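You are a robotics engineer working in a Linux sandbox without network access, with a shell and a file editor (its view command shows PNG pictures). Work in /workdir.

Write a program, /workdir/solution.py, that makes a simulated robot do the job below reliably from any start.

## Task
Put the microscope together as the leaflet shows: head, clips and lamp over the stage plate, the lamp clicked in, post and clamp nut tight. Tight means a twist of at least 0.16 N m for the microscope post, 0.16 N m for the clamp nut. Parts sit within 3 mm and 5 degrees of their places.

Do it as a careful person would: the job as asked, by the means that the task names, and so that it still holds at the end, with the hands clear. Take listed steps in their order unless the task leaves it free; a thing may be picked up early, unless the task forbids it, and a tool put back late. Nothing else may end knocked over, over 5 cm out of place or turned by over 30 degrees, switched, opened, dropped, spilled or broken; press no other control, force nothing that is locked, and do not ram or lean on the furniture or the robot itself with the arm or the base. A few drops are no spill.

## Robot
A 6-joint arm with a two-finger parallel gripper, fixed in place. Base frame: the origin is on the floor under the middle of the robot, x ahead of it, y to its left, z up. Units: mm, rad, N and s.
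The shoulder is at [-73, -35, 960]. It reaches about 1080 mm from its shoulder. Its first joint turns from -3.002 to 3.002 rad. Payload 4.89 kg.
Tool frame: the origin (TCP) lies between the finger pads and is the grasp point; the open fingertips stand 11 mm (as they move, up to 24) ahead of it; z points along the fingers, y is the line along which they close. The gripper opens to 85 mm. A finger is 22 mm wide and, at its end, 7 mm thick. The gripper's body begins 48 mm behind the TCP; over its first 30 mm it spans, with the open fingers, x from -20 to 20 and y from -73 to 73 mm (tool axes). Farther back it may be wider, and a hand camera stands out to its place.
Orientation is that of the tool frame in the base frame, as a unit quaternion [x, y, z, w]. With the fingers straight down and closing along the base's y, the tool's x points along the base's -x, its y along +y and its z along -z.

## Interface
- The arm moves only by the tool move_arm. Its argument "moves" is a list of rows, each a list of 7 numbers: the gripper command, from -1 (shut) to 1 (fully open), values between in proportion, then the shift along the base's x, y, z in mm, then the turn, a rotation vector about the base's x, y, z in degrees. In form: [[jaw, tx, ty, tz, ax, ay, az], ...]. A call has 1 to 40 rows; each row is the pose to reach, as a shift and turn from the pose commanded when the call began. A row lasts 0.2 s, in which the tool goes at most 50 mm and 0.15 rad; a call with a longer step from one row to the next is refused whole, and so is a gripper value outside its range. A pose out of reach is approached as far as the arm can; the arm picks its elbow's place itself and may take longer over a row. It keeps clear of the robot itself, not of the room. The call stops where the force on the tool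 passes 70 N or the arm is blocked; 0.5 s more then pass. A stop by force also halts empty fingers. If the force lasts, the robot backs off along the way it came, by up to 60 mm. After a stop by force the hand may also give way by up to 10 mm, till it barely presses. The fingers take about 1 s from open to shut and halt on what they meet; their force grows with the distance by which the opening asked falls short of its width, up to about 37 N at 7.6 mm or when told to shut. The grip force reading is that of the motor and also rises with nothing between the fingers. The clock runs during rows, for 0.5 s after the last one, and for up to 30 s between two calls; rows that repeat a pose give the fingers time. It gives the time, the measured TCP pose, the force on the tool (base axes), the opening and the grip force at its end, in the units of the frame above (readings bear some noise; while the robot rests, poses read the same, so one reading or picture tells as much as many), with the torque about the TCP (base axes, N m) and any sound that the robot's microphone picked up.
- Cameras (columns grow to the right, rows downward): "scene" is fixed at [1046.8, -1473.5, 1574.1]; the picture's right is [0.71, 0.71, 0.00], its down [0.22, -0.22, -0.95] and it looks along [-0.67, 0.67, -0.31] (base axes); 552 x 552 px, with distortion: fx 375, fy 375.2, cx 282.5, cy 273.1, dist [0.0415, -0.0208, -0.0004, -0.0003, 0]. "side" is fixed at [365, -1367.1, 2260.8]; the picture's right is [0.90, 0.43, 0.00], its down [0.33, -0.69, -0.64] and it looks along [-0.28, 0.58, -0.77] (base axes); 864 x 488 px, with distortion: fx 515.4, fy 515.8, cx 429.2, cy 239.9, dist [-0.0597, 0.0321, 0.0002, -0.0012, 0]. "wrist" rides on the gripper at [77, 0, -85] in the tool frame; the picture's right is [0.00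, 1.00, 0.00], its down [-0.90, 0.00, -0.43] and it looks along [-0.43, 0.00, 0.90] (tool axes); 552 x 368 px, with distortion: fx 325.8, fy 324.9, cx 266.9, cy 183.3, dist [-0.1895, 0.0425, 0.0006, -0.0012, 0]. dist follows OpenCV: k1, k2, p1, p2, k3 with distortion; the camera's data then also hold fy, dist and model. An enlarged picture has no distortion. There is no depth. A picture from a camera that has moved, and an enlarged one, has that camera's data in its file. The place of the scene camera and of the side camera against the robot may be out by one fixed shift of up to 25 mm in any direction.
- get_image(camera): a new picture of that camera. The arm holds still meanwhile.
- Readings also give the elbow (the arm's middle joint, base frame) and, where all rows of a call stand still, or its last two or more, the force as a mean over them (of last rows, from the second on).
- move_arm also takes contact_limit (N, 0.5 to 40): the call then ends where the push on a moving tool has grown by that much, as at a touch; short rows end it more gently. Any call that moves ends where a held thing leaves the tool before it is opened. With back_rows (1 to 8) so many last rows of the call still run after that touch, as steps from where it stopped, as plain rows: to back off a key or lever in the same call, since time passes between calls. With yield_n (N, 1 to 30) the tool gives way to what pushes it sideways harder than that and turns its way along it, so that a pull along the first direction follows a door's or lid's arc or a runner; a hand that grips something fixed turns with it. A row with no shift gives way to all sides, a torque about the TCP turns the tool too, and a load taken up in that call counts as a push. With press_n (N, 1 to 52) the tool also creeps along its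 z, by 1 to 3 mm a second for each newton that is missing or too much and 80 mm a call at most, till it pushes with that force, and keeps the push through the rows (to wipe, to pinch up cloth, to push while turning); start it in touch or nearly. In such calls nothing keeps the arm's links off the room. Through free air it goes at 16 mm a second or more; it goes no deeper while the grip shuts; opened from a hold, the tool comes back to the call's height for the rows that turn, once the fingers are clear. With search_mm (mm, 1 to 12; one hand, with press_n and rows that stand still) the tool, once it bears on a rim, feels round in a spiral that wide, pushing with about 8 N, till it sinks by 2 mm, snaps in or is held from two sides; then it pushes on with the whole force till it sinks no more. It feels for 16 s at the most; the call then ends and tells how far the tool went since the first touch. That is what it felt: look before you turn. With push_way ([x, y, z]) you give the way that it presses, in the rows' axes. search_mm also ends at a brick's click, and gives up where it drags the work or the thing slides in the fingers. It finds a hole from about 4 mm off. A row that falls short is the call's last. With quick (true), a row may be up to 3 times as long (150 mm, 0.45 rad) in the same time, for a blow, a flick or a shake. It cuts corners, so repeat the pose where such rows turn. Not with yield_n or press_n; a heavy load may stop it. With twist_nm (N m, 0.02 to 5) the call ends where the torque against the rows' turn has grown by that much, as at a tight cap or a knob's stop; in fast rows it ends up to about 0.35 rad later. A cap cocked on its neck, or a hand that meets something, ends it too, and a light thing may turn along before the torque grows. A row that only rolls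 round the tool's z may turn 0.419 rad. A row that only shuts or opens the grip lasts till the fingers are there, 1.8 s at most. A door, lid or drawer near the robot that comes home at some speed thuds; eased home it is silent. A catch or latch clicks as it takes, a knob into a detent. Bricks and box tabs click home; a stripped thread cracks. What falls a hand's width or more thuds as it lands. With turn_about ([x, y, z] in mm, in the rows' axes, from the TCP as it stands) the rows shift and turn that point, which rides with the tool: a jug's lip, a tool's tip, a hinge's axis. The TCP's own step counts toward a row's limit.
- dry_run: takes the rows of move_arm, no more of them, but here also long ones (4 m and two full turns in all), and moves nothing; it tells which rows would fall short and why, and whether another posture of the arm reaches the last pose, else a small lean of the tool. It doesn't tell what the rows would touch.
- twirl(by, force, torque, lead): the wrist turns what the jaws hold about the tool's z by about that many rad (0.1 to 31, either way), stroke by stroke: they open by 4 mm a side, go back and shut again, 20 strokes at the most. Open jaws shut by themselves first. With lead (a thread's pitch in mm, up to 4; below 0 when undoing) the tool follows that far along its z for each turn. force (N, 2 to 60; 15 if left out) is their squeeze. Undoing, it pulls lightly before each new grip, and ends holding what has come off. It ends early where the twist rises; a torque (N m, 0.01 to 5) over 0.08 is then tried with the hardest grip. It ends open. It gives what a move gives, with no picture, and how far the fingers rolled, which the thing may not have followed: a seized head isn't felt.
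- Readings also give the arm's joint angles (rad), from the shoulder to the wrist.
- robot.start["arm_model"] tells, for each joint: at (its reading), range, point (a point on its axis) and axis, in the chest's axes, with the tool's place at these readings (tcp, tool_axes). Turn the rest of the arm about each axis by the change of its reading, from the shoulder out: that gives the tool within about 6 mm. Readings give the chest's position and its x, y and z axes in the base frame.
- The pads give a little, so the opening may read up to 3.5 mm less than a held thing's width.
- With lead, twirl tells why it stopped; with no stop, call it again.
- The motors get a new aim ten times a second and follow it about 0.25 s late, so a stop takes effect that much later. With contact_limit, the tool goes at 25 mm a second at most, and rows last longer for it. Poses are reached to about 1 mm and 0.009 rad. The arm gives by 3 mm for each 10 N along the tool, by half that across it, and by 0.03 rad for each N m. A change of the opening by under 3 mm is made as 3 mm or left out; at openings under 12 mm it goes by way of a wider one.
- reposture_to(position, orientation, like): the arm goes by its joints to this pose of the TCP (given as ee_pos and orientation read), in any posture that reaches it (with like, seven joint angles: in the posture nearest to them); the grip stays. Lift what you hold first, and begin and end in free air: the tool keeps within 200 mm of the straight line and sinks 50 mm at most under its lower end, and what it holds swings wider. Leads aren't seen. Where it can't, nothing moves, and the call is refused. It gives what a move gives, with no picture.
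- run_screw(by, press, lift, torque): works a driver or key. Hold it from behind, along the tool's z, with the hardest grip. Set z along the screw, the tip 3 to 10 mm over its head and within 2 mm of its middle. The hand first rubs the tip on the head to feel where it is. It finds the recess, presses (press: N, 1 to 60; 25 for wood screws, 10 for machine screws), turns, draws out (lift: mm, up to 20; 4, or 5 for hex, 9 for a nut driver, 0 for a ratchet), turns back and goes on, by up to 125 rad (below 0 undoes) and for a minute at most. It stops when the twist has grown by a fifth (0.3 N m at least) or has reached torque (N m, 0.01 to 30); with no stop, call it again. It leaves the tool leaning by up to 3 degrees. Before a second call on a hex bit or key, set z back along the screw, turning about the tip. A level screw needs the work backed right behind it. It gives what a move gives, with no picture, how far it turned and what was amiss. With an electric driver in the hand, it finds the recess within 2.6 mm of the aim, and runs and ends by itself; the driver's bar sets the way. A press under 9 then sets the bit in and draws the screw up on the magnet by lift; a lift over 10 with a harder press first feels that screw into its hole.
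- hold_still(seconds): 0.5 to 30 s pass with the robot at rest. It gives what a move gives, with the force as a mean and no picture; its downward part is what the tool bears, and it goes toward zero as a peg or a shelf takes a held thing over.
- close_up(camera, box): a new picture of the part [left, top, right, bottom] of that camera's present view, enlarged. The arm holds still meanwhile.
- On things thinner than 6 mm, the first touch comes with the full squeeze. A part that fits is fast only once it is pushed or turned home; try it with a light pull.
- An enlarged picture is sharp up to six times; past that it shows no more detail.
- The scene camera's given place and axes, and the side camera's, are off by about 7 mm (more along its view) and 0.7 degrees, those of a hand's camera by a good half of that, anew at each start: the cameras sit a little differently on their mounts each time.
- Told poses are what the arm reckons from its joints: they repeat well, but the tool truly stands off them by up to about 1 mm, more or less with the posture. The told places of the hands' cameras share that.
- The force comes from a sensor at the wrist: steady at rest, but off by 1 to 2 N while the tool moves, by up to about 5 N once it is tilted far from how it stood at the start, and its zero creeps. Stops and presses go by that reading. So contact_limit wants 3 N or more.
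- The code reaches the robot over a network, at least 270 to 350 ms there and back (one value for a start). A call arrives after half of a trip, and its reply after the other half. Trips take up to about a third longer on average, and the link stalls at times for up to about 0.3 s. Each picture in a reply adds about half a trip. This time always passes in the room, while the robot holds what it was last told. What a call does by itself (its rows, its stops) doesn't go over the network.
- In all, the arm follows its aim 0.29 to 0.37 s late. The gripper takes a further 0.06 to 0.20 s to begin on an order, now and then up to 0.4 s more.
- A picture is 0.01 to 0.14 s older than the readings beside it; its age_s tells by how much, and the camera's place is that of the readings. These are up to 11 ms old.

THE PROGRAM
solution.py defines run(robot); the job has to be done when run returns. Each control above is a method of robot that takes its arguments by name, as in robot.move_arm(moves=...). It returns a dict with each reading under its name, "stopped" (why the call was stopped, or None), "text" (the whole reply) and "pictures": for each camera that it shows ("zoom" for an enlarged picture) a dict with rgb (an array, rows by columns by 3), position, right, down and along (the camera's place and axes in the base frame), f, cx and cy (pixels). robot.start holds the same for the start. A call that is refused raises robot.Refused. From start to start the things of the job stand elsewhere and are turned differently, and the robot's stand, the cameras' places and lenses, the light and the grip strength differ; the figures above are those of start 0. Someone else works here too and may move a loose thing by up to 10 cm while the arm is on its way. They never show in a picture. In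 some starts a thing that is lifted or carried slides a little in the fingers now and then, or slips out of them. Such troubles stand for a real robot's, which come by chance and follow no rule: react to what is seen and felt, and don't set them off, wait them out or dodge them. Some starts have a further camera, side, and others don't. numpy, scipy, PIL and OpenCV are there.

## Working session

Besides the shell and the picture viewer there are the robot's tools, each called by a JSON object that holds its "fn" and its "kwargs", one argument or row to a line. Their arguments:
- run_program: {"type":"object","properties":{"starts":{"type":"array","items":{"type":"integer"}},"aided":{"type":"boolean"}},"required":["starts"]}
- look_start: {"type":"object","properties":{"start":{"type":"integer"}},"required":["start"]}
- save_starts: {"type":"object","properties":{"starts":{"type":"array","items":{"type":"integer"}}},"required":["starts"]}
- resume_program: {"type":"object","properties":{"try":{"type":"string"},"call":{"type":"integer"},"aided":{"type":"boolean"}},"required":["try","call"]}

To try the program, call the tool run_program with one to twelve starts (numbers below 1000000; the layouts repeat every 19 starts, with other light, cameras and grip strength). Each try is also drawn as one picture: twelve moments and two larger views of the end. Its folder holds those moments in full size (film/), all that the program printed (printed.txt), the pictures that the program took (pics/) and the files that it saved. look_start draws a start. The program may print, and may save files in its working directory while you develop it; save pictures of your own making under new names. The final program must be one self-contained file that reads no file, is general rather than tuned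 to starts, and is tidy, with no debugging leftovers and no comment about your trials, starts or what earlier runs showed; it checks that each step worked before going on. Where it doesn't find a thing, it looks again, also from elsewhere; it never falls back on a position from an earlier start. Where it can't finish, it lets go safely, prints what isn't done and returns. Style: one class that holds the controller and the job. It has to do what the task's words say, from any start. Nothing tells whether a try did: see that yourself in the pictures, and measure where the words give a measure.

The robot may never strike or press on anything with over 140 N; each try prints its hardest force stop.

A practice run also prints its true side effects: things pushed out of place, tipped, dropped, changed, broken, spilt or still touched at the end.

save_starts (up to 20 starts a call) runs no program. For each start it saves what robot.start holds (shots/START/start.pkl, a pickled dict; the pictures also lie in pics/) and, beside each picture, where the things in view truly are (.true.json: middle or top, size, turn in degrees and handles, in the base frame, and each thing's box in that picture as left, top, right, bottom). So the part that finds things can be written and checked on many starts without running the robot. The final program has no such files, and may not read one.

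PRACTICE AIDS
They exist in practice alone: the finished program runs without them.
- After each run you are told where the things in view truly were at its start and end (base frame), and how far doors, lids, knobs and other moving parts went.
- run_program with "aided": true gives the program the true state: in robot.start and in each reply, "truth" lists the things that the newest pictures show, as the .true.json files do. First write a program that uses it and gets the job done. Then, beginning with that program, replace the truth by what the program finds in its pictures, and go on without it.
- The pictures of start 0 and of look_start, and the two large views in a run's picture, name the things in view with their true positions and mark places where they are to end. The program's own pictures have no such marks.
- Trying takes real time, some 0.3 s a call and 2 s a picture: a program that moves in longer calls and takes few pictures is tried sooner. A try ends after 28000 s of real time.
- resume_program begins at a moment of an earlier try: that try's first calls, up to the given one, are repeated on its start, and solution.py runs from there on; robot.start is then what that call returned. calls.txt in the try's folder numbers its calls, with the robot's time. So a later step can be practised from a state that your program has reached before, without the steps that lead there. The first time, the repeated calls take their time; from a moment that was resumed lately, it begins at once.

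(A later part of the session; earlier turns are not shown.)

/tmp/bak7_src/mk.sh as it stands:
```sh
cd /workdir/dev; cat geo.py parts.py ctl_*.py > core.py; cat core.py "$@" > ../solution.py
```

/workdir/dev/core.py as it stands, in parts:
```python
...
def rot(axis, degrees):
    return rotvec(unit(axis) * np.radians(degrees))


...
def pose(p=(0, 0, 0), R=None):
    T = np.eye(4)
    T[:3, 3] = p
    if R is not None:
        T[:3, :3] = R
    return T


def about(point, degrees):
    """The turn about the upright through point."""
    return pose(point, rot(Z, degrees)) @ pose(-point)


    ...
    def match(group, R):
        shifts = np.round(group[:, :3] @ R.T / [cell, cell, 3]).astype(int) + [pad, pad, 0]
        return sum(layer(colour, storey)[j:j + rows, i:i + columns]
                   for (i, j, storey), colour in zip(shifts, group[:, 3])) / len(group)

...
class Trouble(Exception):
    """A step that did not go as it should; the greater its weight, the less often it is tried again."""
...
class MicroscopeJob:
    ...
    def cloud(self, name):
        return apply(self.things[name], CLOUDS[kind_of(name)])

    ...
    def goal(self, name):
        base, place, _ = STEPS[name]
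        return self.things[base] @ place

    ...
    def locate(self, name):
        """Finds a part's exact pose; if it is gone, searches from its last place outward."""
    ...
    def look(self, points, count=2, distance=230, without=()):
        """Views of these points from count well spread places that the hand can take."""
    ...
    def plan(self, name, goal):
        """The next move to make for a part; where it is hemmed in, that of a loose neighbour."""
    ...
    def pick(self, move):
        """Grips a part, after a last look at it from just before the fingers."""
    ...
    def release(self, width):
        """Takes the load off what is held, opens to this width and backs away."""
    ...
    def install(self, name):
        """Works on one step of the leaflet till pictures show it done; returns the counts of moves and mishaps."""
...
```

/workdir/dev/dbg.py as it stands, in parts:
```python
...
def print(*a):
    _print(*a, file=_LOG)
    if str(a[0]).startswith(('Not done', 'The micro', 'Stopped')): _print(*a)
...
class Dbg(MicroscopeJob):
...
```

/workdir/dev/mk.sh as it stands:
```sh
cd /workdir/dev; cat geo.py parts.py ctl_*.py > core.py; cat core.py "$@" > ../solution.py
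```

View /workdir/runs/044_start206/film.png

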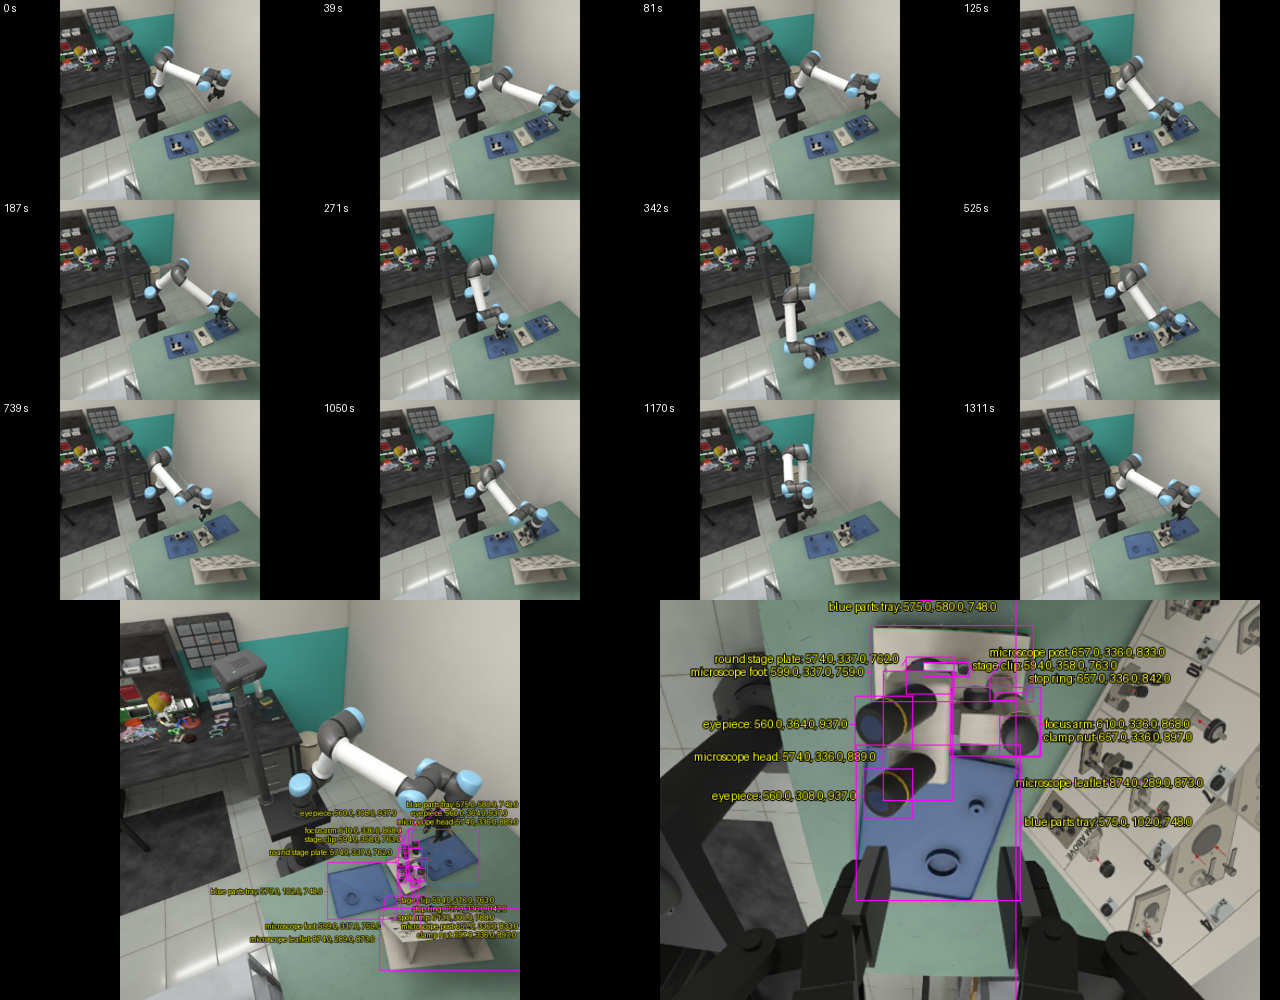

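```bash
cd /workdir/runs; grep -n "lamp" 044_start204/log.txt | cut -c1-150; echo; grep "base foot\|\] foot" 044_start206/log.txt | cut -c1-130; echo; grep "survey" 044_start211/log.txt | cut -c1-130; sed -n '/^== .* lamp/,/^== .* post/p' 044_start211/log.txt | cut -c1-140 | head -30
```

```text
9:[30] survey lamp 0.53  at [485.5 374.1 752.1] tilt 88
42:== [102] t=225 lamp
43:[108] measure lamp 0.54 [ 1.3 -0.1 -0.5] [ 1.6 -2.5  1.9] at [486.6 374.4 752.5] tilt 91
44:[108] plan lamp goal cost 5.6 lean (46 45) w 18 held 11.0 play 6 6
45:[111] before lamp 0.82 [-0.8 -0.3 -0.1] [-0.1  0.5 -0.2] at [486.8 374.4 751.8] tilt 90
46:[112] down lamp 0.00 [ 0.1 -0.1  0.7] [-0.2 -0.2  0.3] F=[-1.4  0.5  0.9]
47:[114] shut lamp 0.68 [0.3 0.2 0.1] [ 0.2  0.1 -0.2] w=17.6
48:[117] grasp lamp 0.75 [-0.3  0.   0.8] [-0.5  0.1  1. ] w=17.6
50:[119] touch lamp 0.96 [ 0.2 -0.3  1. ] [-0.3  0.4  0. ] F=[-0.4  0.5  3.9]
51:[126] measure lamp 0.81 GOAL [-0.4 -0.3  1.1] [-0.1  0.  -0.7]
52:[126] plan lamp goal cost 1.2 lean (0 0) w 18 held 22.5 play 6 6
53:[129] before lamp 0.87 [ 0.   1.9 -1.5] [ 0.7 -0.2  0.6] at [358.8 644.8 786.2] tilt 1
54:[130] down lamp 0.00 [-0.2  0.5  0.1] [ 0.4  0.2 -0. ] F=[-0.4  0.7  0.7]
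55:[132] shut lamp 0.62 [-0.6  0.1  0.2] [ 0.3 -0.1  0.6] w=18.1
56:[133] turned lamp 0.00 [-0.8 -0.1  1.1] [-0.  -0.1 -0.4] F=[-0.5  0.1  1.1]
58:[134] pressed lamp -0.23 [-0.5  0.1 -0.2] [-0.   0.  -0.4] F=[-4.2 -5.  26. ]
59:[141] measure lamp 0.82 GOAL [-0.3  0.2 -0. ] [-0.  -0.  -2.4]
152:[290] inspect lamp 0.77 GOAL [-0.2 -1.1  0.1] [-1.4 -0.5 -1.7]
179:[344] inspect lamp 0.72 GOAL [-0.7 -0.6 -1.6] [-0.9  0.3 -6.4]
184:== [344] t=987 lamp
185:[348] measure lamp 0.72 GOAL [-0.2 -0.4  0.4] [-0.2  0.  -2.2]
218:[414] inspect lamp 0.75 GOAL [-0.3 -1.2 -0.3] [-2.2 -0.3 -2.2]

[46] base foot 0.88 [ 0.  -0.1  0. ] [-0.  0. -0.] at [594.7 340.1 758.7] tilt 0
[70] base foot 0.99 [0. 0. 0.] [0. 0. 0.] at [594.9 340.1 758.7] tilt 0
[94] base foot 0.98 [0.1 0.1 0. ] [ 0.  0. -0.] at [594.9 340.  758.7] tilt 0
[161] base foot 0.91 [-0.1 -0.  -0. ] [-0. -0. -0.] at [594.8 340.2 758.7] tilt 0
[200] base foot 0.98 [-0.2 -0.   0. ] [-0.   0.  -0.1] at [594.8 340.3 758.7] tilt 0
[225] foot foot 0.90 [3.3 3.8 0. ] [-0.   0.  -0.7] at [598.6 336.7 758.7] tilt 0
[245] base foot 0.94 [-0.1  0.3  0. ] [-0.   0.   0.1] at [599.  336.8 758.7] tilt 0
[269] base foot 0.92 [0.  0.3 0. ] [-0.  0.  0.] at [599.  336.7 758.7] tilt 0
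[288] foot foot 0.97 [ 0.1  0.8 -0. ] [-0.   0.   0.1] at [599.4 336.6 758.7] tilt 0
[318] base foot 0.99 [0.2 0.4 0. ] [0. 0. 0.] at [599.  336.5 758.7] tilt 0
[342] foot foot 0.94 [ 0.   0.3 -0. ] [-0.  0.  0.] at [598.9 336.7 758.7] tilt 0
[396] foot foot 0.93 [-0.2  0.5  0. ] [-0.  0. -0.] at [599.1 336.9 758.7] tilt 0
[466] foot foot 0.95 [-0.3  0.5 -0. ] [-0.  -0.   0.1] at [599.1 337.  758.7] tilt 0

[30] survey head 0.53  at [569.2 419.3 795.5] tilt 0
[30] survey arm 0.47  at [119.6 771.5 760.8] tilt 177
[30] survey plate 0.77  at [264.1 682.9 753.7] tilt 0
[30] survey post 0.55  at [214.6 746.5 809.9] tilt 0
[30] survey eyepiece 1 0.70  at [417.6 394.3 766.4] tilt 0
[30] survey eyepiece 2 0.59  at [538.6 314.2 766.1] tilt 0
[30] survey ring 0.66  at [165.2 696.9 750. ] tilt 0
[30] survey nut 0.71  at [125.  656.8 753.1] tilt 0
[30] survey lamp 0.24  at [501.4 460.5 783.2] tilt 2
[30] survey clip 1 0.87  at [181.8 632.6 758.2] tilt 4
[30] survey clip 2 0.82  at [214.3 600.2 758.3] tilt 2
== [102] t=228 lamp
[112] measure lamp 0.12 GOAL [ 5.1  1.8 -0.3] [-0.8 -7.9 67.9]
[118] search lamp 0.06  at [342.6 538.  768.9] tilt 96
[124] search lamp 0.07  at [341.5 537.3 768.7] tilt 95
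[130] search lamp 0.09  at [ 90.4 488.7 799.3] tilt 1
[136] search lamp 0.0
[142] search lamp 0.31  at [500.2 462.6 781.8] tilt 2
[146] measure lamp 0.78 [-0.4  1.5 -0.1] [2.4 0.3 2.3] at [500.6 462.5 781.2] tilt 0
[146] plan lamp goal cost 3.5 lean (23 22) w 18 held 12.0 play 3.5 6
[149] before lamp 0.77 [ 0.2  2.7 -2.3] [ 0.   0.4 -1.1] at [503.3 462.5 779. ] tilt 0
[150] down lamp 0.00 [-0.5 -0.1  0.1] [0.1 0.1 0.2] F=[-0.6 -0.6  0.4]
[152] shut lamp 0.51 [-1.3 -0.1  0.1] [ 0.6  6.2 -0.3] w=18.1
[155] grasp lamp 0.63 [-1.5  0.   1.9] [0.3 0.4 0.1] w=18.1
[156] base foot 0.91 [-0.  0. -0.] [-0.   0.   0.1] at [356.7 555.5 758.1] tilt 0
[157] touch lamp 0.10 [-0.1  1.6  0.1] [0.4 0.3 0. ] F=[ 0.1 -0.3  0.5]
[164] measure lamp 0.78 GOAL [-0.2 -0.5  0.7] [-0.1  0.1 -0.4]
[164] plan lamp goal cost 1.2 lean (0 0) w 18 held 22.5 play 6 6
[167] before lamp 0.79 [ 0.2  1.6 -1. ] [ 0.6  0.1 -0.2] at [393.5 539.7 786.1] tilt 0
[168] down lamp 0.00 [ 0.2 -0.  -0.2] [-0.1 -0.  -0.3] F=[ 0.6 -0.9 -0.4]
[170] shut lamp 0.50 [ 0.2 -0.  -1. ] [-0.2 -0.1  0.2] w=18.1
[171] turned lamp 0.00 [-0.2 -0.4  0.8] [-0.1  0.2 -0. ] F=[ 0.4 -1.   0.2]
   [172] w=18.1 F=[-4.9 -5.5 27.9] heard: snap
[172] pressed lamp -0.44 [-0.1  0.  -0.4] [-0.1  0.2 -0. ] F=[-4.9 -5.5 27.9]
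[179] measure lamp 0.76 GOAL [-0.2  0.2 -0.5] [0.  0.1 0.1]
== [179] t=422 post
== [433] t=1260 lamp
[437] measure lamp 0.66 GOAL [-0.8 -0.3  0.3] [-0.2  0.2  0.4]
== [437] t=1272 arm
[441] measure arm 0.67 GOAL [-0.1  0.5 -0.7] [ 0.2  0.7 -1. ]
== [441] t=1283 eyepiece 1
```

```bash
cd /workdir/runs; sed -n '/^== .* post/,/^== .* ring/p' 044_start211/log.txt | grep -v twist | cut -c1-170 | head -50; echo; for d in 044*; do echo $d $(grep "twist" $d/log.txt | awk '{print $1, $NF}' | awk '{gsub(/[\[\]]/,"",$1); if($1-p>3 && p) printf "%.2f ", m; if($1-p>3) m=0; if($2>m) m=$2; p=$1} END {printf "%.2f", m}'); done
```

```text
== [179] t=422 post
[185] measure post 0.76 [-0.3  0.5  0.1] [-0.   0.1  0. ] at [215.2 746.3 810. ] tilt 0
[185] plan post goal cost 0.8 lean (0 0) w 20 held 31.5 play 6 6
[188] before post 0.81 [-0.7 -0.2 -1. ] [  -0.    -0.1 -163.3] at [215.6 746.9 809. ] tilt 0
[189] down post 0.00 [ 0.1  0.2 -0.2] [-0.3 -0.  -0. ] F=[ 0.3 -1.4  0.6]
[191] shut post 0.76 [-1.7  0.2  3.7] [ 0.   1.3 -0. ] w=20.0
   [193] w=0.0 F=[-0.7  0.   0.1] stopped in row 7: the held thing left the tool; the commanded pose is now the measured one
post: it slipped out of the fingers
[198] foot foot 0.97 [-0.6 -0.1 -0. ] [-0.  0.  0.] at [356.3 555.8 758.1] tilt 0
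[204] search post 0.36  at [263.6 703.8 752.9] tilt 90
[214] measure post 0.65 [ 2.6 13.7  2.9] [ 2.5 -0.4 -0.1] at [267.2 703.6 763.7] tilt 93
[214] plan post floor cost 3.3 lean (48 45) w 20 held 24.0 play 6 6
[217] before post 0.58 [ 0.5 -0.6  0.5] [  0.   -0.6 -89.9] at [267.5 703.4 763.5] tilt 92
[218] down post 0.00 [ 0.1 -0.2  0.4] [-0.1  0.  -0.3] F=[ 0.5 -1.1  0.7]
[220] shut post 0.65 [-0.6  0.   0.4] [-0.1  1.2  0.4] w=19.6
[223] grasp post 0.80 [ 0.2 -0.1 -0.1] [-0.  -1.3  0. ] w=19.6
[224] touch post -0.11 [ 0.8 -0.7 -0.1] [-0.4 -0.1 -0.1] F=[-0.8 -0.5  1.1]
[231] measure post 0.79 [-0.8  0.1  0.5] [ 0.3  0.2 -0.1] at [186.8 612.2 810.3] tilt 0
[231] plan post goal cost 0.8 lean (0 0) w 20 held 31.5 play 6 6
[234] before post 0.74 [ 0.2  0.3 -0.4] [ 0.2  0.1 14.6] at [186.8 612.5 809.8] tilt 0
[235] down post 0.00 [-0.2  0.2 -0.4] [ 0.1  0.2 -0.3] F=[ 0.5 -0.9  0.5]
[237] shut post 0.77 [-0.5 -0.1  0.8] [-0.   0.2 -0. ] w=20.0
[240] grasp post 0.79 [-0.2  0.1  0.4] [-0.   0.1  0. ] w=20.0
[241] base foot 0.95 [-0.3  0.1 -0. ] [-0.  0.  0.] at [356.6 555.8 758.1] tilt 0
[242] touch post 5.25 [ 0.4 -0.1  5.3] [-0.1 -0.   0. ] F=[-0.3 -1.5 -1.9]
   [243] w=31.2 F=[-0.1 -1.3 -0.2] fingers rolled: 18.151 | strokes: 7
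[243] twirl post 3.36 [ 0.2 -0.2  1.9] [  0.3   0.9 140. ] F=[-0.1 -1.3 -0.2]
[244] twirl post 2.96 [ 0.4 -0.2  2.3] [ -0.2   0.8 -18.1] F=[ 1.1 -1.8  0.2]
[279] measure post 0.73 GOAL [-0.2  0.4  0.1] [0.  0.1 0. ]
[287] foot foot 0.94 [-0.3  0.1  0. ] [-0.   0.  -0.1] at [356.6 555.7 758.1] tilt 0
[287] inspect plate 0.69 GOAL [-0.5 -0.  -0.6] [ 3.2  1.9 85.8]
[287] inspect clip 1 0.78 GOAL [ 0.5 -0.1  1.4] [-0.2 -3.5  0. ]
[287] inspect clip 2 0.81 GOAL [-0.7 -0.7  1.6] [ 0.4  0.9 -0.5]
[287] inspect lamp 0.65 GOAL [-0.9 -0.6  1.3] [-0.9  1.3 -1.2]
[287] inspect post 0.73 GOAL [0.3 0.  0.1] [ 0.  -0.2 -0. ]
== [287] t=753 ring

044_start200 0.00 0.00
044_start201 0.00 0.00
044_start202 0.00 0.00
044_start203 0.00 0.00
044_start204 0.00 0.00
044_start205 0.00 0.00
044_start206 0.00 0.00
044_start207 0.00 0.00
044_start208 0.00 0.00
044_start209 0.00 0.00
044_start210 0.00 0.00
044_start211 0.00 0.00
```

```bash
cd /workdir/runs; sed -n '/^== .* post/,/^== .* ring/p' 044_start206/log.txt | cut -c1-190 | head -50; python3 - <<'EOF'
import glob,re
for d in sorted(glob.glob('/workdir/runs/044*')):
    out=[];last=-9
    for l in open(d+'/log.txt'):
        m=re.match(r'\[(\d+)\] twist \S+ (\S+)',l)
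        if m:
            n=int(m[1]);v=float(m[2])
            if n-last>1: out.append([v,1])
            out[-1][0]=max(out[-1][0],v); out[-1][1]+=1; last=n
    print(d[-3:],['%.2f/%d'%tuple(o) for o in out])
EOF
```

```text
== [184] t=410 post
[190] measure post 0.83 [-0.2 -0.2 -0.5] [ 0. -0.  0.] at [629.8 575.1 810.8] tilt 0
[190] plan post goal cost 0.9 lean (0 0) w 20 held 31.5 play 6 6
[193] before post 0.80 [ 0.3 -0.5 -0.3] [  0.   -0.  -49.7] at [630.4 575.3 810.5] tilt 0
[194] down post 0.00 [0.4 0.  0.1] [0.2 0.1 0.1] F=[ 0.5 -0.2  0.6]
[196] shut post 0.77 [-1.  -0.2  2.3] [-0.   1.   0.1] w=20.0
[199] grasp post 0.81 [ 0.7 -0.1 -1.7] [ 0.2 -0.7 -0. ] w=20.0
[200] base foot 0.98 [-0.2 -0.   0. ] [-0.   0.  -0.1] at [594.8 340.3 758.7] tilt 0
[201] touch post 13.01 [ 0.5 -0.8 13. ] [-0.2 -0.3 -0. ] F=[ 1.1 -0.5 -1.2]
   [202] w=20.0 F=[ 1.  -1.6  3.8] the tool went since the first touch: [3.7, -4.2, -0.2]
[202] felt post 6.91 [ 2.5 -5.3  6.9] [ 0.  -0.7 -1.5] F=[ 1.  -1.6  3.8]
   [203] w=29.6 F=[ 0.3 -1.   0. ] fingers rolled: 18.326 | strokes: 7
[203] twirl post 5.11 [ 0.3 -0.3  1.8] [ -1.    0.1 150.2] F=[ 0.3 -1.   0. ]
   [204] w=29.6 F=[0.8 0.1 0.6] fingers rolled: 6.318 | strokes: 5 | stopped: the twist at the wrist rose to the torque asked for
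[204] twirl post 4.24 [0.2 0.1 2.7] [ -0.2  -1.  -15.4] F=[0.8 0.1 0.6]
[207] twist None 0.16
[208] twist None 0.2
[209] twist None 0.22
[210] twist None 0.27999999999999997
[211] twist None 0.27999999999999997
[212] twist None 0.27999999999999997
[213] twist None 0.26999999999999996
[214] twist None 0.24000000000000002
[215] twist None 0.21000000000000002
[216] twist None 0.26999999999999996
[217] twist None 0.33999999999999997
[218] twist None 0.43
[225] foot foot 0.90 [3.3 3.8 0. ] [-0.   0.  -0.7] at [598.6 336.7 758.7] tilt 0
[229] measure post 0.77 GOAL [-0.1  0.5  0.4] [0.  0.  0.7]
== [229] t=616 ring
200 ['0.23/27', '0.23/7']
201 ['0.44/11', '0.25/6']
202 ['0.24/27', '0.23/7']
203 ['0.25/27', '0.23/7']
204 ['0.24/27', '0.25/13']
205 ['0.24/27', '0.24/7']
206 ['0.43/13', '0.24/4']
207 ['0.40/8', '0.26/2']
208 ['0.42/14', '0.27/2']
209 ['0.29/27', '0.23/2']
210 ['0.41/13', '0.24/5']
211 ['0.36/27', '0.24/5']
```

```bash
cd /workdir/dev; cat tw.sh; cat r9.py | head -40
```

```text
for d in /workdir/runs/$1*; do printf "%s\n" $(basename $d); grep "twist\|twirl\|measure arm.*GOAL" $d/log.txt | grep -v "^   " | awk '/twist None/ {printf "%.2f ", $4; next} /twirl/ {printf "<%s %s> ", $3, $4; next} {gsub(/\]/,"",$NF); printf "{arm %s} ", $NF} END {print ""}'; done

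def run(robot):
    j = Dbg(robot, '/workdir/runs/031_start59/s356.pkl')
    j.done += ['plate']
    j.run()
```

```bash
cd /workdir/runs; sed -n '/^== .* nut/,/^== .* eyepiece 1/p' 044_start200/log.txt | cut -c1-170 | grep -v inspect
```

```text
== [291] t=724 nut
[295] measure nut 0.83 [ 0.1 -0.3  0.8] [-0.2  0.1  0.4] at [ 90.6 762.4 754. ] tilt 0
[295] plan nut goal cost 1.4 lean (0 0) w 30 held 13.0 play 6 6
[298] before nut 0.87 [ 0.3 -0.2 -0.7] [-0.   0.1 31.5] at [ 91.  762.5 753.4] tilt 0
[299] down nut 0.00 [ 0.4  0.2 -0.3] [-0.  -0.3  0.3] F=[0.  0.1 0.8]
[301] shut nut 0.85 [-0.  -0.2  0.4] [-0.2  0.2  0.1] w=29.6
[304] grasp nut 0.76 [-0.1  0.   0. ] [ 0.  -0.5 -0. ] w=29.6
[305] base foot 0.99 [ 0.7  0.3 -0. ] [-0.   0.   0.3] at [322.6 660.7 758.6] tilt 0
[306] touch nut 7.92 [ 0.3 -0.4  7.9] [-0.1  0.4  0. ] F=[0.6 0.1 1.8]
   [307] w=44.5 F=[-0.3  0.1  0.9] fingers rolled: 18.151 | strokes: 7
[307] twirl nut 4.82 [0.5 0.1 3.1] [  0.9   0.2 140. ] F=[-0.3  0.1  0.9]
   [308] w=44.5 F=[0.3 0.3 0.8] fingers rolled: 15.708 | strokes: 6
[308] twirl nut 1.81 [0.1 0.2 6.1] [ -0.4   0.1 139.8] F=[0.3 0.3 0.8]
   [309] w=44.5 F=[ 0.1 -0.1  0.9] fingers rolled: 5.341 | strokes: 4 | stopped: the twist at the wrist rose to the torque asked for
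[309] twirl nut 1.02 [ 0.4 -0.4  6.9] [-0.4  0.1 54.2] F=[ 0.1 -0.1  0.9]
[312] twist None 0.09
[313] twist None 0.14
[314] twist None 0.14
[315] twist None 0.18
[316] twist None 0.2
[317] twist None 0.23
[324] measure nut 0.81 GOAL [0.6 0.1 0.1] [ 0.1 -1.4  0. ]
[332] foot foot 0.95 [0.7 0.  0. ] [-0.   0.   0.4] at [322.4 660.5 758.6] tilt 0
== [332] t=961 arm
[336] measure arm 0.77 GOAL [ 0.6  0.2 -0.1] [-0.2  0.4 -5.4]
[336] plan arm goal cost 1.8 lean (0 0) w 67 held 11.5 play 6 6
[339] before arm 0.82 [-0.4  0.  -0.5] [-0.3 -0.1  0.2] at [327.1 671.9 867.7] tilt 1
[340] down arm 0.00 [ 0.7  0.5 -1.1] [ 0.1 -0.1  0.3] F=[0.5 0.3 1.2]
[342] shut arm 0.84 [ 0.1 -0.4 -0.4] [-0.2 -0.  -0.1] w=67.2
[343] turned arm 0.00 [-0.   0.2 -0.5] [-0.3  0.5 -0.3] F=[ 0.4 -0.3  3.6]
[350] measure arm 0.72 GOAL [0.3 0.5 0.6] [ 0.2  0.2 -0.4]
== [350] t=999 head
[356] measure head 0.78 [ 0.6  0.4 -0.1] [ 0.2 -0.2  0.1] at [540.6 462.2 796.4] tilt 0
[360] measure arm 0.73 GOAL [ 0.3  0.1 -0.6] [-0.6  0.7 -0.1]
[360] plan head goal cost 1.6 lean (0 1) w 50 held 15.0 play 6 6
[363] before head 0.81 [-0.  -0.2  0.3] [ 0.  -0.1 -0.2] at [540.3 462.1 796.7] tilt 0
[364] down head 0.00 [0.4 0.5 0.3] [ 0.1 -0.2 -0.1] F=[-0.3  0.4  1.1]
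[366] shut head 0.67 [ 0.1 -0.2 -0.2] [-0.1 -0.1 -0.3] w=50.1
[369] grasp head 0.70 [-0.3  0.2  1.1] [-0.2  0.2 -0.2] w=50.1
[370] base arm 0.71 [ 0.1 -0.1 -0. ] [ 0.   0.  -0.2] at [329.9 668.5 867.7] tilt 1
[371] touch head 0.77 [ 0.3 -0.6  0.8] [-0.1  0.2 -0.1] F=[ 0.2 -0.3 -3.7]
[378] measure head 0.79 GOAL [ 0.8  0.6 -0.6] [ 0.9 -0.7  0.1]
[386] foot foot 0.96 [ 1.  -0.2 -0. ] [-0.   0.   0.4] at [322.4 660.2 758.6] tilt 0
== [386] t=1077 arm
[390] measure arm 0.70 GOAL [ 0.2  0.3 -0.1] [-0.7  0.6 -0.3]
== [390] t=1089 eyepiece 1
```

```bash
cd /workdir/dev; cat > r11.py <<'EOF'

def run(robot):
    j = Dbg(robot, '/workdir/runs/044_start200/s332.pkl')
    def tr(t):
        j.look(j.cloud('nut'), 1, 260, ['nut'])
        r = j.robot.get_image(camera='wrist')
        _print(t, [(x['name'], x.get('turn', x.get('turned', x.get('yaw'))), x['centre']) for x in r['truth'] if any(k in x['name'] for k in ('nut', 'post', 'arm'))])
        if t == 'before': _print([x for x in r['truth'] if 'nut' in x['name']])
    tr('before')
    j.install('arm')
    tr('after')
    j.locate('nut')
    move = j.plan('nut', j.goal('nut'))
    j.pick(move); j.held = None
    zero = j.reply['wrist_torque'][2]; out = []
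    for k in range(8):
        j.move(j.tool @ pose(R=rot(Z, 1.0)), turn=0.03, settle=1); out.append(round(j.reply['wrist_torque'][2] - zero, 3))
    _print(out)
    j.release(45)
    tr('end')
EOF
sh mk.sh dbg.py r11.py
```

```text
(no output)
```

{"fn": "resume_program", "kwargs": {
  "try": "044_start200",
  "call": 332,
  "aided": true
}}

```text
start 200: the program ran to its end; ended at 1048 s after 47 calls; force stops 0; side effects: none; picture: runs/045_start200/film.png
truly, at the start (base frame, mm): round stage plate middle [230.0, 788.0, 754.0], turned -45.0 degrees; stage clip middle [147.0, 738.0, 758.0], turned -45.0 degrees; stage clip middle [180.0, 706.0, 758.0], turned -45.0 degrees; stop ring middle [131.0, 803.0, 750.0], turned -45.0 degrees; focus arm middle [85.0, 877.0, 764.0], turned -45.0 degrees; microscope head middle [540.0, 462.0, 797.0], turned -45.0 degrees; eyepiece middle [378.0, 499.0, 766.0], turned -45.0 degrees; eyepiece middle [397.0, 457.0, 766.0], turned -39.0 degrees; microscope post middle [180.0, 852.0, 811.0], turned -45.0 degrees; clamp nut middle [91.0, 762.0, 753.0], turned -45.0 degrees
truly, at the end (base frame, mm): round stage plate middle [304.0, 643.0, 762.0], turned -98.0 degrees; stage clip middle [304.0, 672.0, 763.0], turned -45.0 degrees; stage clip middle [334.0, 642.0, 763.0], turned -45.0 degrees; stop ring middle [363.0, 702.0, 842.0], turned -68.0 degrees; focus arm middle [329.0, 670.0, 868.0], turned -47.0 degrees; microscope head middle [540.0, 462.0, 797.0], turned -45.0 degrees; eyepiece middle [378.0, 499.0, 766.0], turned -45.0 degrees; eyepiece middle [397.0, 457.0, 766.0], turned -39.0 degrees; spot lamp middle [359.0, 645.0, 788.0], turned -46.0 degrees; microscope post middle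 [363.0, 702.0, 833.0], turned -61.0 degrees; clamp nut middle [363.0, 702.0, 897.0], turned 178.0 degrees; microscope foot middle [322.0, 660.0, 759.0], turned -45.0 degrees; microscope leaflet middle [518.0, 869.0, 873.0], turned -37.0 degrees; blue parts tray middle [477.0, 477.0, 748.0], turned -45.0 degrees; blue parts tray middle [138.0, 817.0, 748.0], turned -45.0 degrees
before [('focus arm', -50.0, [327.0, 672.0, 868.0]), ('microscope post', -65.0, [363.0, 702.0, 833.0]), ('clamp nut', 176.0, [363.0, 702.0, 897.0])]
[{'name': 'clamp nut', 'centre': [363.0, 702.0, 897.0], 'size': [30.0, 30.0, 18.0], 'yaw': 176.0, 'tilt': 0, 'foot_top_z': [888.0, 906.0]}]
after [('focus arm', -45.0, [330.0, 669.0, 868.0]), ('microscope post', -60.0, [363.0, 702.0, 833.0]), ('clamp nut', -179.0, [363.0, 702.0, 897.0])]
[0.11, 0.07, 0.17, 0.18, 0.24, 0.24, 0.25, 0.26]
end [('focus arm', -47.0, [329.0, 670.0, 868.0]), ('microscope post', -61.0, [363.0, 702.0, 833.0]), ('clamp nut', 178.0, [363.0, 702.0, 897.0])]
```

```bash
cd /workdir/dev; sh tw.sh 044 | cut -c1-420; sh tw.sh 041 | cut -c1-420
```

```text
044_start200
<post 2.60> <post 1.59> 0.11 0.11 0.14 0.19 0.23 0.15 0.18 0.15 0.12 0.10 0.15 0.19 0.20 0.17 0.18 0.17 0.13 0.05 0.12 0.17 0.21 0.17 0.17 0.15 0.13 0.12 {arm 0.1} <nut 4.82> <nut 1.81> <nut 1.02> 0.09 0.14 0.14 0.18 0.20 0.23 {arm -5.4} {arm -0.4} {arm -0.1} {arm -0.3} 
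044_start201
<post 2.78> <post 1.78> 0.14 0.16 0.21 0.23 0.27 0.28 0.29 0.28 0.34 0.44 {arm } <nut 4.48> <nut 1.78> <nut 0.29> 0.11 0.15 0.17 0.22 0.25 {arm -0.6} {arm -0.5} {arm -0.8} 
044_start202
<post 3.13> <post 3.23> 0.11 0.14 0.13 0.12 0.11 0.13 0.15 0.15 0.19 0.23 0.24 0.15 0.20 0.15 0.14 0.11 -0.02 0.16 0.21 0.20 0.20 0.16 0.13 0.12 0.06 0.12 {arm -0.3} <nut 4.88> <nut 3.18> <nut 2.88> 0.09 0.13 0.17 0.19 0.21 0.23 {arm -3.6} {arm -0.4} {arm -0.4} {arm -0.4} 
044_start203
<post 2.12> <post 1.51> 0.11 0.14 0.18 0.14 0.13 0.12 0.13 0.16 0.18 0.20 0.22 0.22 0.19 0.18 0.11 0.08 0.12 0.19 0.23 0.25 0.13 0.18 0.14 0.14 0.10 0.14 {arm -0.4} <nut 4.42> <nut 1.82> <nut 1.42> 0.11 0.14 0.15 0.18 0.20 0.23 {arm -4.4} {arm -0.2} {arm -0.2} {arm -0.6} 
044_start204
<post 1.41> <post -0.10> 0.12 0.18 0.23 0.22 0.24 0.21 0.18 0.12 0.11 0.14 0.12 0.22 0.24 0.21 0.19 0.19 0.12 0.15 0.11 0.18 0.23 0.23 0.20 0.19 0.20 0.15 {arm } <nut 4.71> <nut 2.71> <nut 1.51> 0.11 0.12 0.15 0.17 0.21 0.20 0.22 0.20 0.20 0.14 0.11 0.25 {arm -0.9} {arm -0.3} {arm } {arm } 
044_start205
<post 2.59> <post 1.79> 0.12 0.14 0.14 0.08 0.12 0.14 0.18 0.20 0.23 0.22 0.20 0.19 0.19 0.15 0.03 0.11 0.15 0.21 0.24 0.15 0.18 0.14 0.12 0.10 0.13 0.16 {arm -0.2} <nut 4.11> <nut 3.11> <nut 1.71> 0.10 0.12 0.15 0.19 0.22 0.24 {arm -7.4} {arm -0.4} {arm -0.4} {arm -0.3} 
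044_start206
<post 5.11> <post 4.24> 0.16 0.20 0.22 0.28 0.28 0.28 0.27 0.24 0.21 0.27 0.34 0.43 {arm -0.1} <nut 3.64> <nut 1.44> <nut 0.74> 0.19 0.22 0.24 {arm 6.7} {arm 0.4} {arm 0.4} {arm 0.8} 
044_start207
<post 1.69> <post 1.90> 0.19 0.21 0.25 0.29 0.29 0.29 0.40 {arm -1.2} {arm -0.2} <nut 4.92> <nut 3.32> <nut 2.82> 0.26 {arm 0.4} {arm 0.4} {arm 0.1} 
044_start208
<post 3.31> <post 3.01> 0.14 0.15 0.21 0.24 0.22 0.18 0.24 0.27 0.27 0.27 0.23 0.35 0.42 {arm -0.6} <nut 4.99> <nut 2.78> <nut 2.39> 0.27 {arm 5.7} {arm } {arm 0.2} {arm 0.1} 
044_start209
<post 2.35> <post 2.25> 0.12 0.13 0.13 0.15 0.23 0.24 0.28 0.27 0.28 0.29 0.22 0.19 0.18 0.14 0.12 0.11 0.16 0.22 0.25 0.19 0.18 0.17 0.11 0.11 0.13 0.19 {arm -0.1} <nut 3.97> <nut 0.76> <nut -0.24> 0.23 {arm 8.9} {arm 0.2} {arm 0.1} {arm } 
044_start210
<post 1.53> <post 0.34> 0.14 0.19 0.21 0.22 0.21 0.24 0.27 0.29 0.29 0.27 0.32 0.41 {arm -0.3} <nut 4.02> <nut 1.52> <nut 1.62> 0.14 0.17 0.17 0.24 {arm 1.8} {arm 0.5} {arm 0.5} {arm 0.4} 
044_start211
<post 3.36> <post 2.96> 0.13 0.15 0.21 0.24 0.31 0.29 0.36 0.26 0.26 0.23 0.21 0.18 0.24 0.19 0.27 0.29 0.27 0.25 0.19 0.20 0.21 0.22 0.25 0.30 0.28 0.27 {arm -0.3} <nut 4.10> <nut 1.09> <nut 0.59> 0.14 0.18 0.18 0.24 {arm 1.9} {arm 0.2} {arm 0.2} {arm } 
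041_start107
<post 3.32> <post 3.23> 0.17 0.23 0.27 0.29 0.29 0.32 0.35 0.32 0.28 0.22 0.21 0.17 0.23 0.30 0.36 0.40 {arm 0.5} <nut 2.16> <nut -0.44> <nut -0.84> 0.22 0.25 {arm 6.7} {arm 0.5} {arm 0.5} {arm 0.9} 
041_start112
<post 1.87> <post 1.38> 0.22 0.25 0.28 0.25 0.21 0.19 0.28 0.28 0.30 0.31 0.39 {arm -0.9} {arm -0.3} <nut 4.69> <nut 1.69> <nut 1.49> 0.14 0.18 0.19 0.23 {arm -0.6} {arm -0.6} {arm -0.8} 
041_start114
<post 1.85> <post 1.45> 0.15 0.16 0.15 0.19 0.15 0.17 0.21 0.24 0.26 0.23 0.23 0.19 0.16 0.15 0.15 0.17 0.23 0.30 0.30 0.28 0.27 0.23 0.19 0.19 0.16 0.16 {arm -2.1} {arm } <nut 3.71> <nut 1.31> <nut 1.01> 0.21 0.25 {arm 7.6} {arm 0.5} {arm 0.5} {arm 0.5} 
041_start116
<post 1.07> <post 0.09> 0.20 0.21 0.24 0.25 0.25 0.28 0.31 0.33 0.35 0.44 {arm -0.2} <nut 4.67> <nut 2.86> <nut 2.23> 0.12 0.16 0.17 0.24 {arm -0.3} {arm -0.4} {arm -0.7} 
041_start122
<post 2.34> <post 2.24> 0.21 0.25 0.26 0.29 0.31 0.30 0.33 0.39 {arm -0.4} <nut 4.76> <nut 2.06> <nut 1.46> 0.20 0.22 0.27 {arm 4.3} {arm 0.6} {arm 0.6} {arm } 
041_start125

041_start136
<post 1.54> <post 1.64> 0.13 0.11 0.10 0.17 0.18 0.19 0.20 0.23 0.25 0.20 0.19 0.15 0.14 0.09 0.10 0.18 0.22 0.21 0.08 0.17 0.14 0.13 0.11 0.16 0.22 0.23 {arm -0.9} <nut 4.28> <nut 1.88> <nut 0.88> 0.12 0.13 0.17 0.19 0.25 {arm -6.9} {arm -0.4} {arm -0.3} {arm -0.8} 
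041_start137
<post 2.11> <post 2.13> 0.18 0.23 0.23 0.29 0.29 0.29 0.34 0.42 {arm 0.6} <nut 4.20> <nut 2.51> <nut 1.49> 0.15 0.19 0.19 0.27 {arm } {arm 0.5} {arm 0.5} {arm 0.5} 
041_start138
<post 1.42> <post 0.34> 0.22 0.27 0.27 0.29 0.28 0.35 0.47 {arm -1.6} {arm -0.1} <nut 4.12> <nut 2.52> <nut 1.72> 0.15 0.17 0.20 0.24 {arm 4.6} {arm 0.6} {arm 0.7} {arm 0.5} 
041_start151
<post 2.10> <post 2.21> 0.17 0.11 0.15 0.18 0.20 0.22 0.27 0.31 0.32 0.26 0.24 0.22 0.22 0.18 0.18 0.13 0.19 0.17 0.28 0.25 0.21 0.18 0.17 0.18 0.16 0.18 {arm -0.8} <nut 4.48> <nut 2.08> <nut 1.98> 0.10 0.16 0.13 0.19 0.22 0.27 {arm -2.6} {arm -0.6} {arm -0.5} {arm -0.2} 
041_start158
<post 2.23> <post 1.33> 0.11 0.15 0.16 0.16 0.18 0.19 0.25 0.21 0.26 0.26 0.32 0.44 {arm -0.1} <nut 3.42> <nut -0.08> <nut -0.27> 0.17 0.19 0.24 {arm 11.2} {arm 0.4} {arm 0.5} {arm 0.5} 
041_start77
<post 2.92> <post 2.93> 0.15 0.16 0.17 0.18 0.21 0.18 0.22 0.28 0.26 0.28 0.30 0.24 0.21 0.20 0.17 0.14 0.20 0.17 0.30 0.35 0.24 0.22 0.19 0.16 0.18 0.22 {arm -0.1} <nut 6.61> <nut 4.32> <nut 2.11> 0.14 0.15 0.16 0.23 {arm 3.6} {arm 0.2} {arm 0.3} {arm 0.1} 
```

```bash
cd /workdir/dev; cat > r11.py <<'EOF'

class Probe(Dbg):
    def tr(s):
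        out = {}
        for cam in ('wrist', 'scene'):
            for x in s.robot.get_image(camera=cam)['truth']:
                for k in ('nut', 'post', 'arm', 'ring', 'foot'):
                    if k in x['name']: out[k] = x['yaw']
            if 'post' in out: break
        return ' '.join(f'{k}={v:.0f}' for k, v in sorted(out.items()))
    def note(s, what, name, *a):
        super().note(what, name, *a)
        if what in ('twist', 'twirl', 'turned', 'step', 'touch'): _print(what, name, '%.2f' % a[0] if a else '', s.tr())
    def install(s, name):
        if name == 'head': raise Trouble('enough')
        return super().install(name)

def run(robot):
    j = Probe(robot, '/workdir/runs/044_start205/s181.pkl')
    j.run()
    j.locate('arm')
    j.pick(j.plan('arm', j.goal('arm')))
    c = j.things['post'][:3, 3]
    def tq(): return j.reply['wrist_torque'][2] + np.cross(j.tool[:3, 3] - c, j.force)[2] / 1000
    j.move(j.tool, settle=3); zero = tq(); T0 = j.tool
    for a in list(range(-1, -13, -1)) + list(range(-10, 30, 2)) + list(range(26, -14, -2)):
        j.move(about(c, a) @ T0, step=1, turn=0.015, settle=2)
        _print(a, '%.2f' % (tq() - zero), np.round(j.force), j.tr())
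    j.release(80)
EOF
sh mk.sh dbg.py r11.py
```

```text
(no output)
```

{"fn": "resume_program", "kwargs": {
  "try": "044_start205",
  "call": 181,
  "aided": true
}}

```text
start 205: the program ran to its end; ended at 1234 s after 331 calls; force stops 0; side effects: none; picture: runs/046_start205/film.png
truly, at the start (base frame, mm): round stage plate middle [159.0, 718.0, 754.0], turned -45.0 degrees; stage clip middle [109.0, 635.0, 758.0], turned -45.0 degrees; stop ring middle [67.0, 747.0, 750.0], turned 75.0 degrees; focus arm middle [14.0, 806.0, 764.0], turned -45.0 degrees; microscope head middle [486.0, 395.0, 797.0], turned -50.0 degrees; eyepiece middle [328.0, 446.0, 766.0], turned -50.0 degrees; eyepiece middle [417.0, 333.0, 766.0], turned 82.0 degrees; spot lamp middle [355.0, 386.0, 752.0], turned -175.0 degrees; microscope post middle [110.0, 781.0, 811.0], turned -45.0 degrees; clamp nut middle [20.0, 692.0, 753.0], turned -45.0 degrees; blue parts tray middle [425.0, 416.0, 748.0], turned -50.0 degrees
truly, at the end (base frame, mm): round stage plate middle [235.0, 572.0, 762.0], turned -84.0 degrees; stage clip middle [263.0, 571.0, 763.0], turned -46.0 degrees; stage clip middle [234.0, 602.0, 763.0], turned -46.0 degrees; stop ring middle [293.0, 630.0, 842.0], turned 23.0 degrees; focus arm middle [254.0, 605.0, 868.0], turned -58.0 degrees; microscope head middle [486.0, 395.0, 797.0], turned -50.0 degrees; eyepiece middle [328.0, 446.0, 766.0], turned -50.0 degrees; eyepiece middle [417.0, 333.0, 766.0], turned 82.0 degrees; spot lamp middle [288.0, 573.0, 788.0], turned -46.0 degrees; microscope post middle [294.0, 630.0, 833.0], turned -74.0 degrees; clamp nut middle [294.0, 630.0, 897.0], turned 164.0 degrees; microscope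 foot middle [252.0, 590.0, 759.0], turned -46.0 degrees; microscope leaflet middle [481.0, 774.0, 873.0], turned -34.0 degrees; blue parts tray middle [67.0, 746.0, 748.0], turned -45.0 degrees; blue parts tray middle [425.0, 416.0, 748.0], turned -50.0 degrees
57 foot=-46 nut=164 post=-74 ring=23
-8 -0.30 [-4. -3. -0.] arm=-54 foot=-46 nut=167 post=-71 ring=26
-6 -0.30 [-4. -1.  0.] arm=-52 foot=-46 nut=170 post=-69 ring=29
-4 -0.27 [-3. -2.  0.] arm=-50 foot=-46 nut=171 post=-67 ring=30
-2 -0.24 [-4. -2. -1.] arm=-48 foot=-46 nut=173 post=-65 ring=32
0 -0.22 [-4. -2. -0.] arm=-46 foot=-46 nut=175 post=-63 ring=34
2 -0.20 [-3.  0. -0.] arm=-44 foot=-46 nut=177 post=-61 ring=37
4 -0.19 [ 0. -2. -0.] arm=-42 foot=-46 nut=179 post=-60 ring=38
6 -0.17 [ 1. -2.  1.] arm=-40 foot=-46 nut=-179 post=-58 ring=41
8 -0.18 [ 1. -2.  1.] arm=-38 foot=-46 nut=-177 post=-56 ring=42
10 -0.13 [ 1. -1.  2.] arm=-36 foot=-46 nut=-175 post=-54 ring=44
12 -0.13 [ 1. -1.  2.] arm=-34 foot=-46 nut=-174 post=-52 ring=46
14 -0.09 [ 1. -2.  2.] arm=-32 foot=-46 nut=-171 post=-50 ring=49
16 -0.07 [2. 2. 1.] arm=-30 foot=-46 nut=-169 post=-48 ring=50
18 -0.05 [3. 1. 3.] arm=-28 foot=-46 nut=-168 post=-46 ring=52
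20 -0.05 [4. 0. 3.] arm=-26 foot=-46 nut=-165 post=-44 ring=55
22 -0.07 [3. 5. 3.] arm=-24 foot=-46 nut=-164 post=-42 ring=56
24 -0.05 [6. 3. 3.] arm=-22 foot=-46 nut=-162 post=-40 ring=58
26 -0.06 [6. 3. 1.] arm=-20 foot=-46 nut=-160 post=-38 ring=60
28 -0.06 [5. 3. 3.] arm=-18 foot=-46 nut=-158 post=-36 ring=62
26 0.01 [6. 2. 2.] arm=-20 foot=-46 nut=-159 post=-38 ring=61
24 0.00 [7. 1. 3.] arm=-22 foot=-46 nut=-162 post=-40 ring=58
22 0.00 [7. 2. 3.] arm=-24 foot=-46 nut=-164 post=-42 ring=56
20 -0.02 [7. 2. 2.] arm=-26 foot=-46 nut=-166 post=-44 ring=54
18 -0.01 [5. 4. 2.] arm=-28 foot=-46 nut=-167 post=-46 ring=52
16 0.03 [4. 3. 3.] arm=-30 foot=-46 nut=-170 post=-48 ring=50
14 0.07 [5. 3. 3.] arm=-32 foot=-46 nut=-171 post=-50 ring=49
12 0.10 [6. 3. 2.] arm=-34 foot=-46 nut=-174 post=-52 ring=46
10 0.10 [5. 4. 3.] arm=-36 foot=-46 nut=-175 post=-54 ring=44
8 0.12 [3. 5. 2.] arm=-38 foot=-46 nut=-177 post=-56 ring=42
6 0.15 [4. 5. 0.] arm=-40 foot=-46 nut=-179 post=-58 ring=40
4 0.18 [2. 2. 1.] arm=-42 foot=-46 nut=179 post=-60 ring=38
2 0.20 [1. 2. 2.] arm=-44 foot=-46 nut=177 post=-62 ring=36
0 0.21 [1. 2. 1.] arm=-46 foot=-46 nut=175 post=-63 ring=35
-2 0.23 [0. 3. 1.] arm=-48 foot=-46 nut=173 post=-65 ring=32
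-4 0.25 [0. 1. 2.] arm=-50 foot=-46 nut=171 post=-67 ring=30
-6 0.26 [-2.  2.  2.] arm=-52 foot=-46 nut=170 post=-69 ring=28
-8 0.25 [-2.  2.  2.] arm=-54 foot=-46 nut=167 post=-71 ring=26
-10 0.26 [-3.  0.  0.] arm=-56 foot=-46 nut=166 post=-72 ring=24
-12 0.27 [-3. -1. -0.] arm=-58 foot=-46 nut=164 post=-74 ring=23
```

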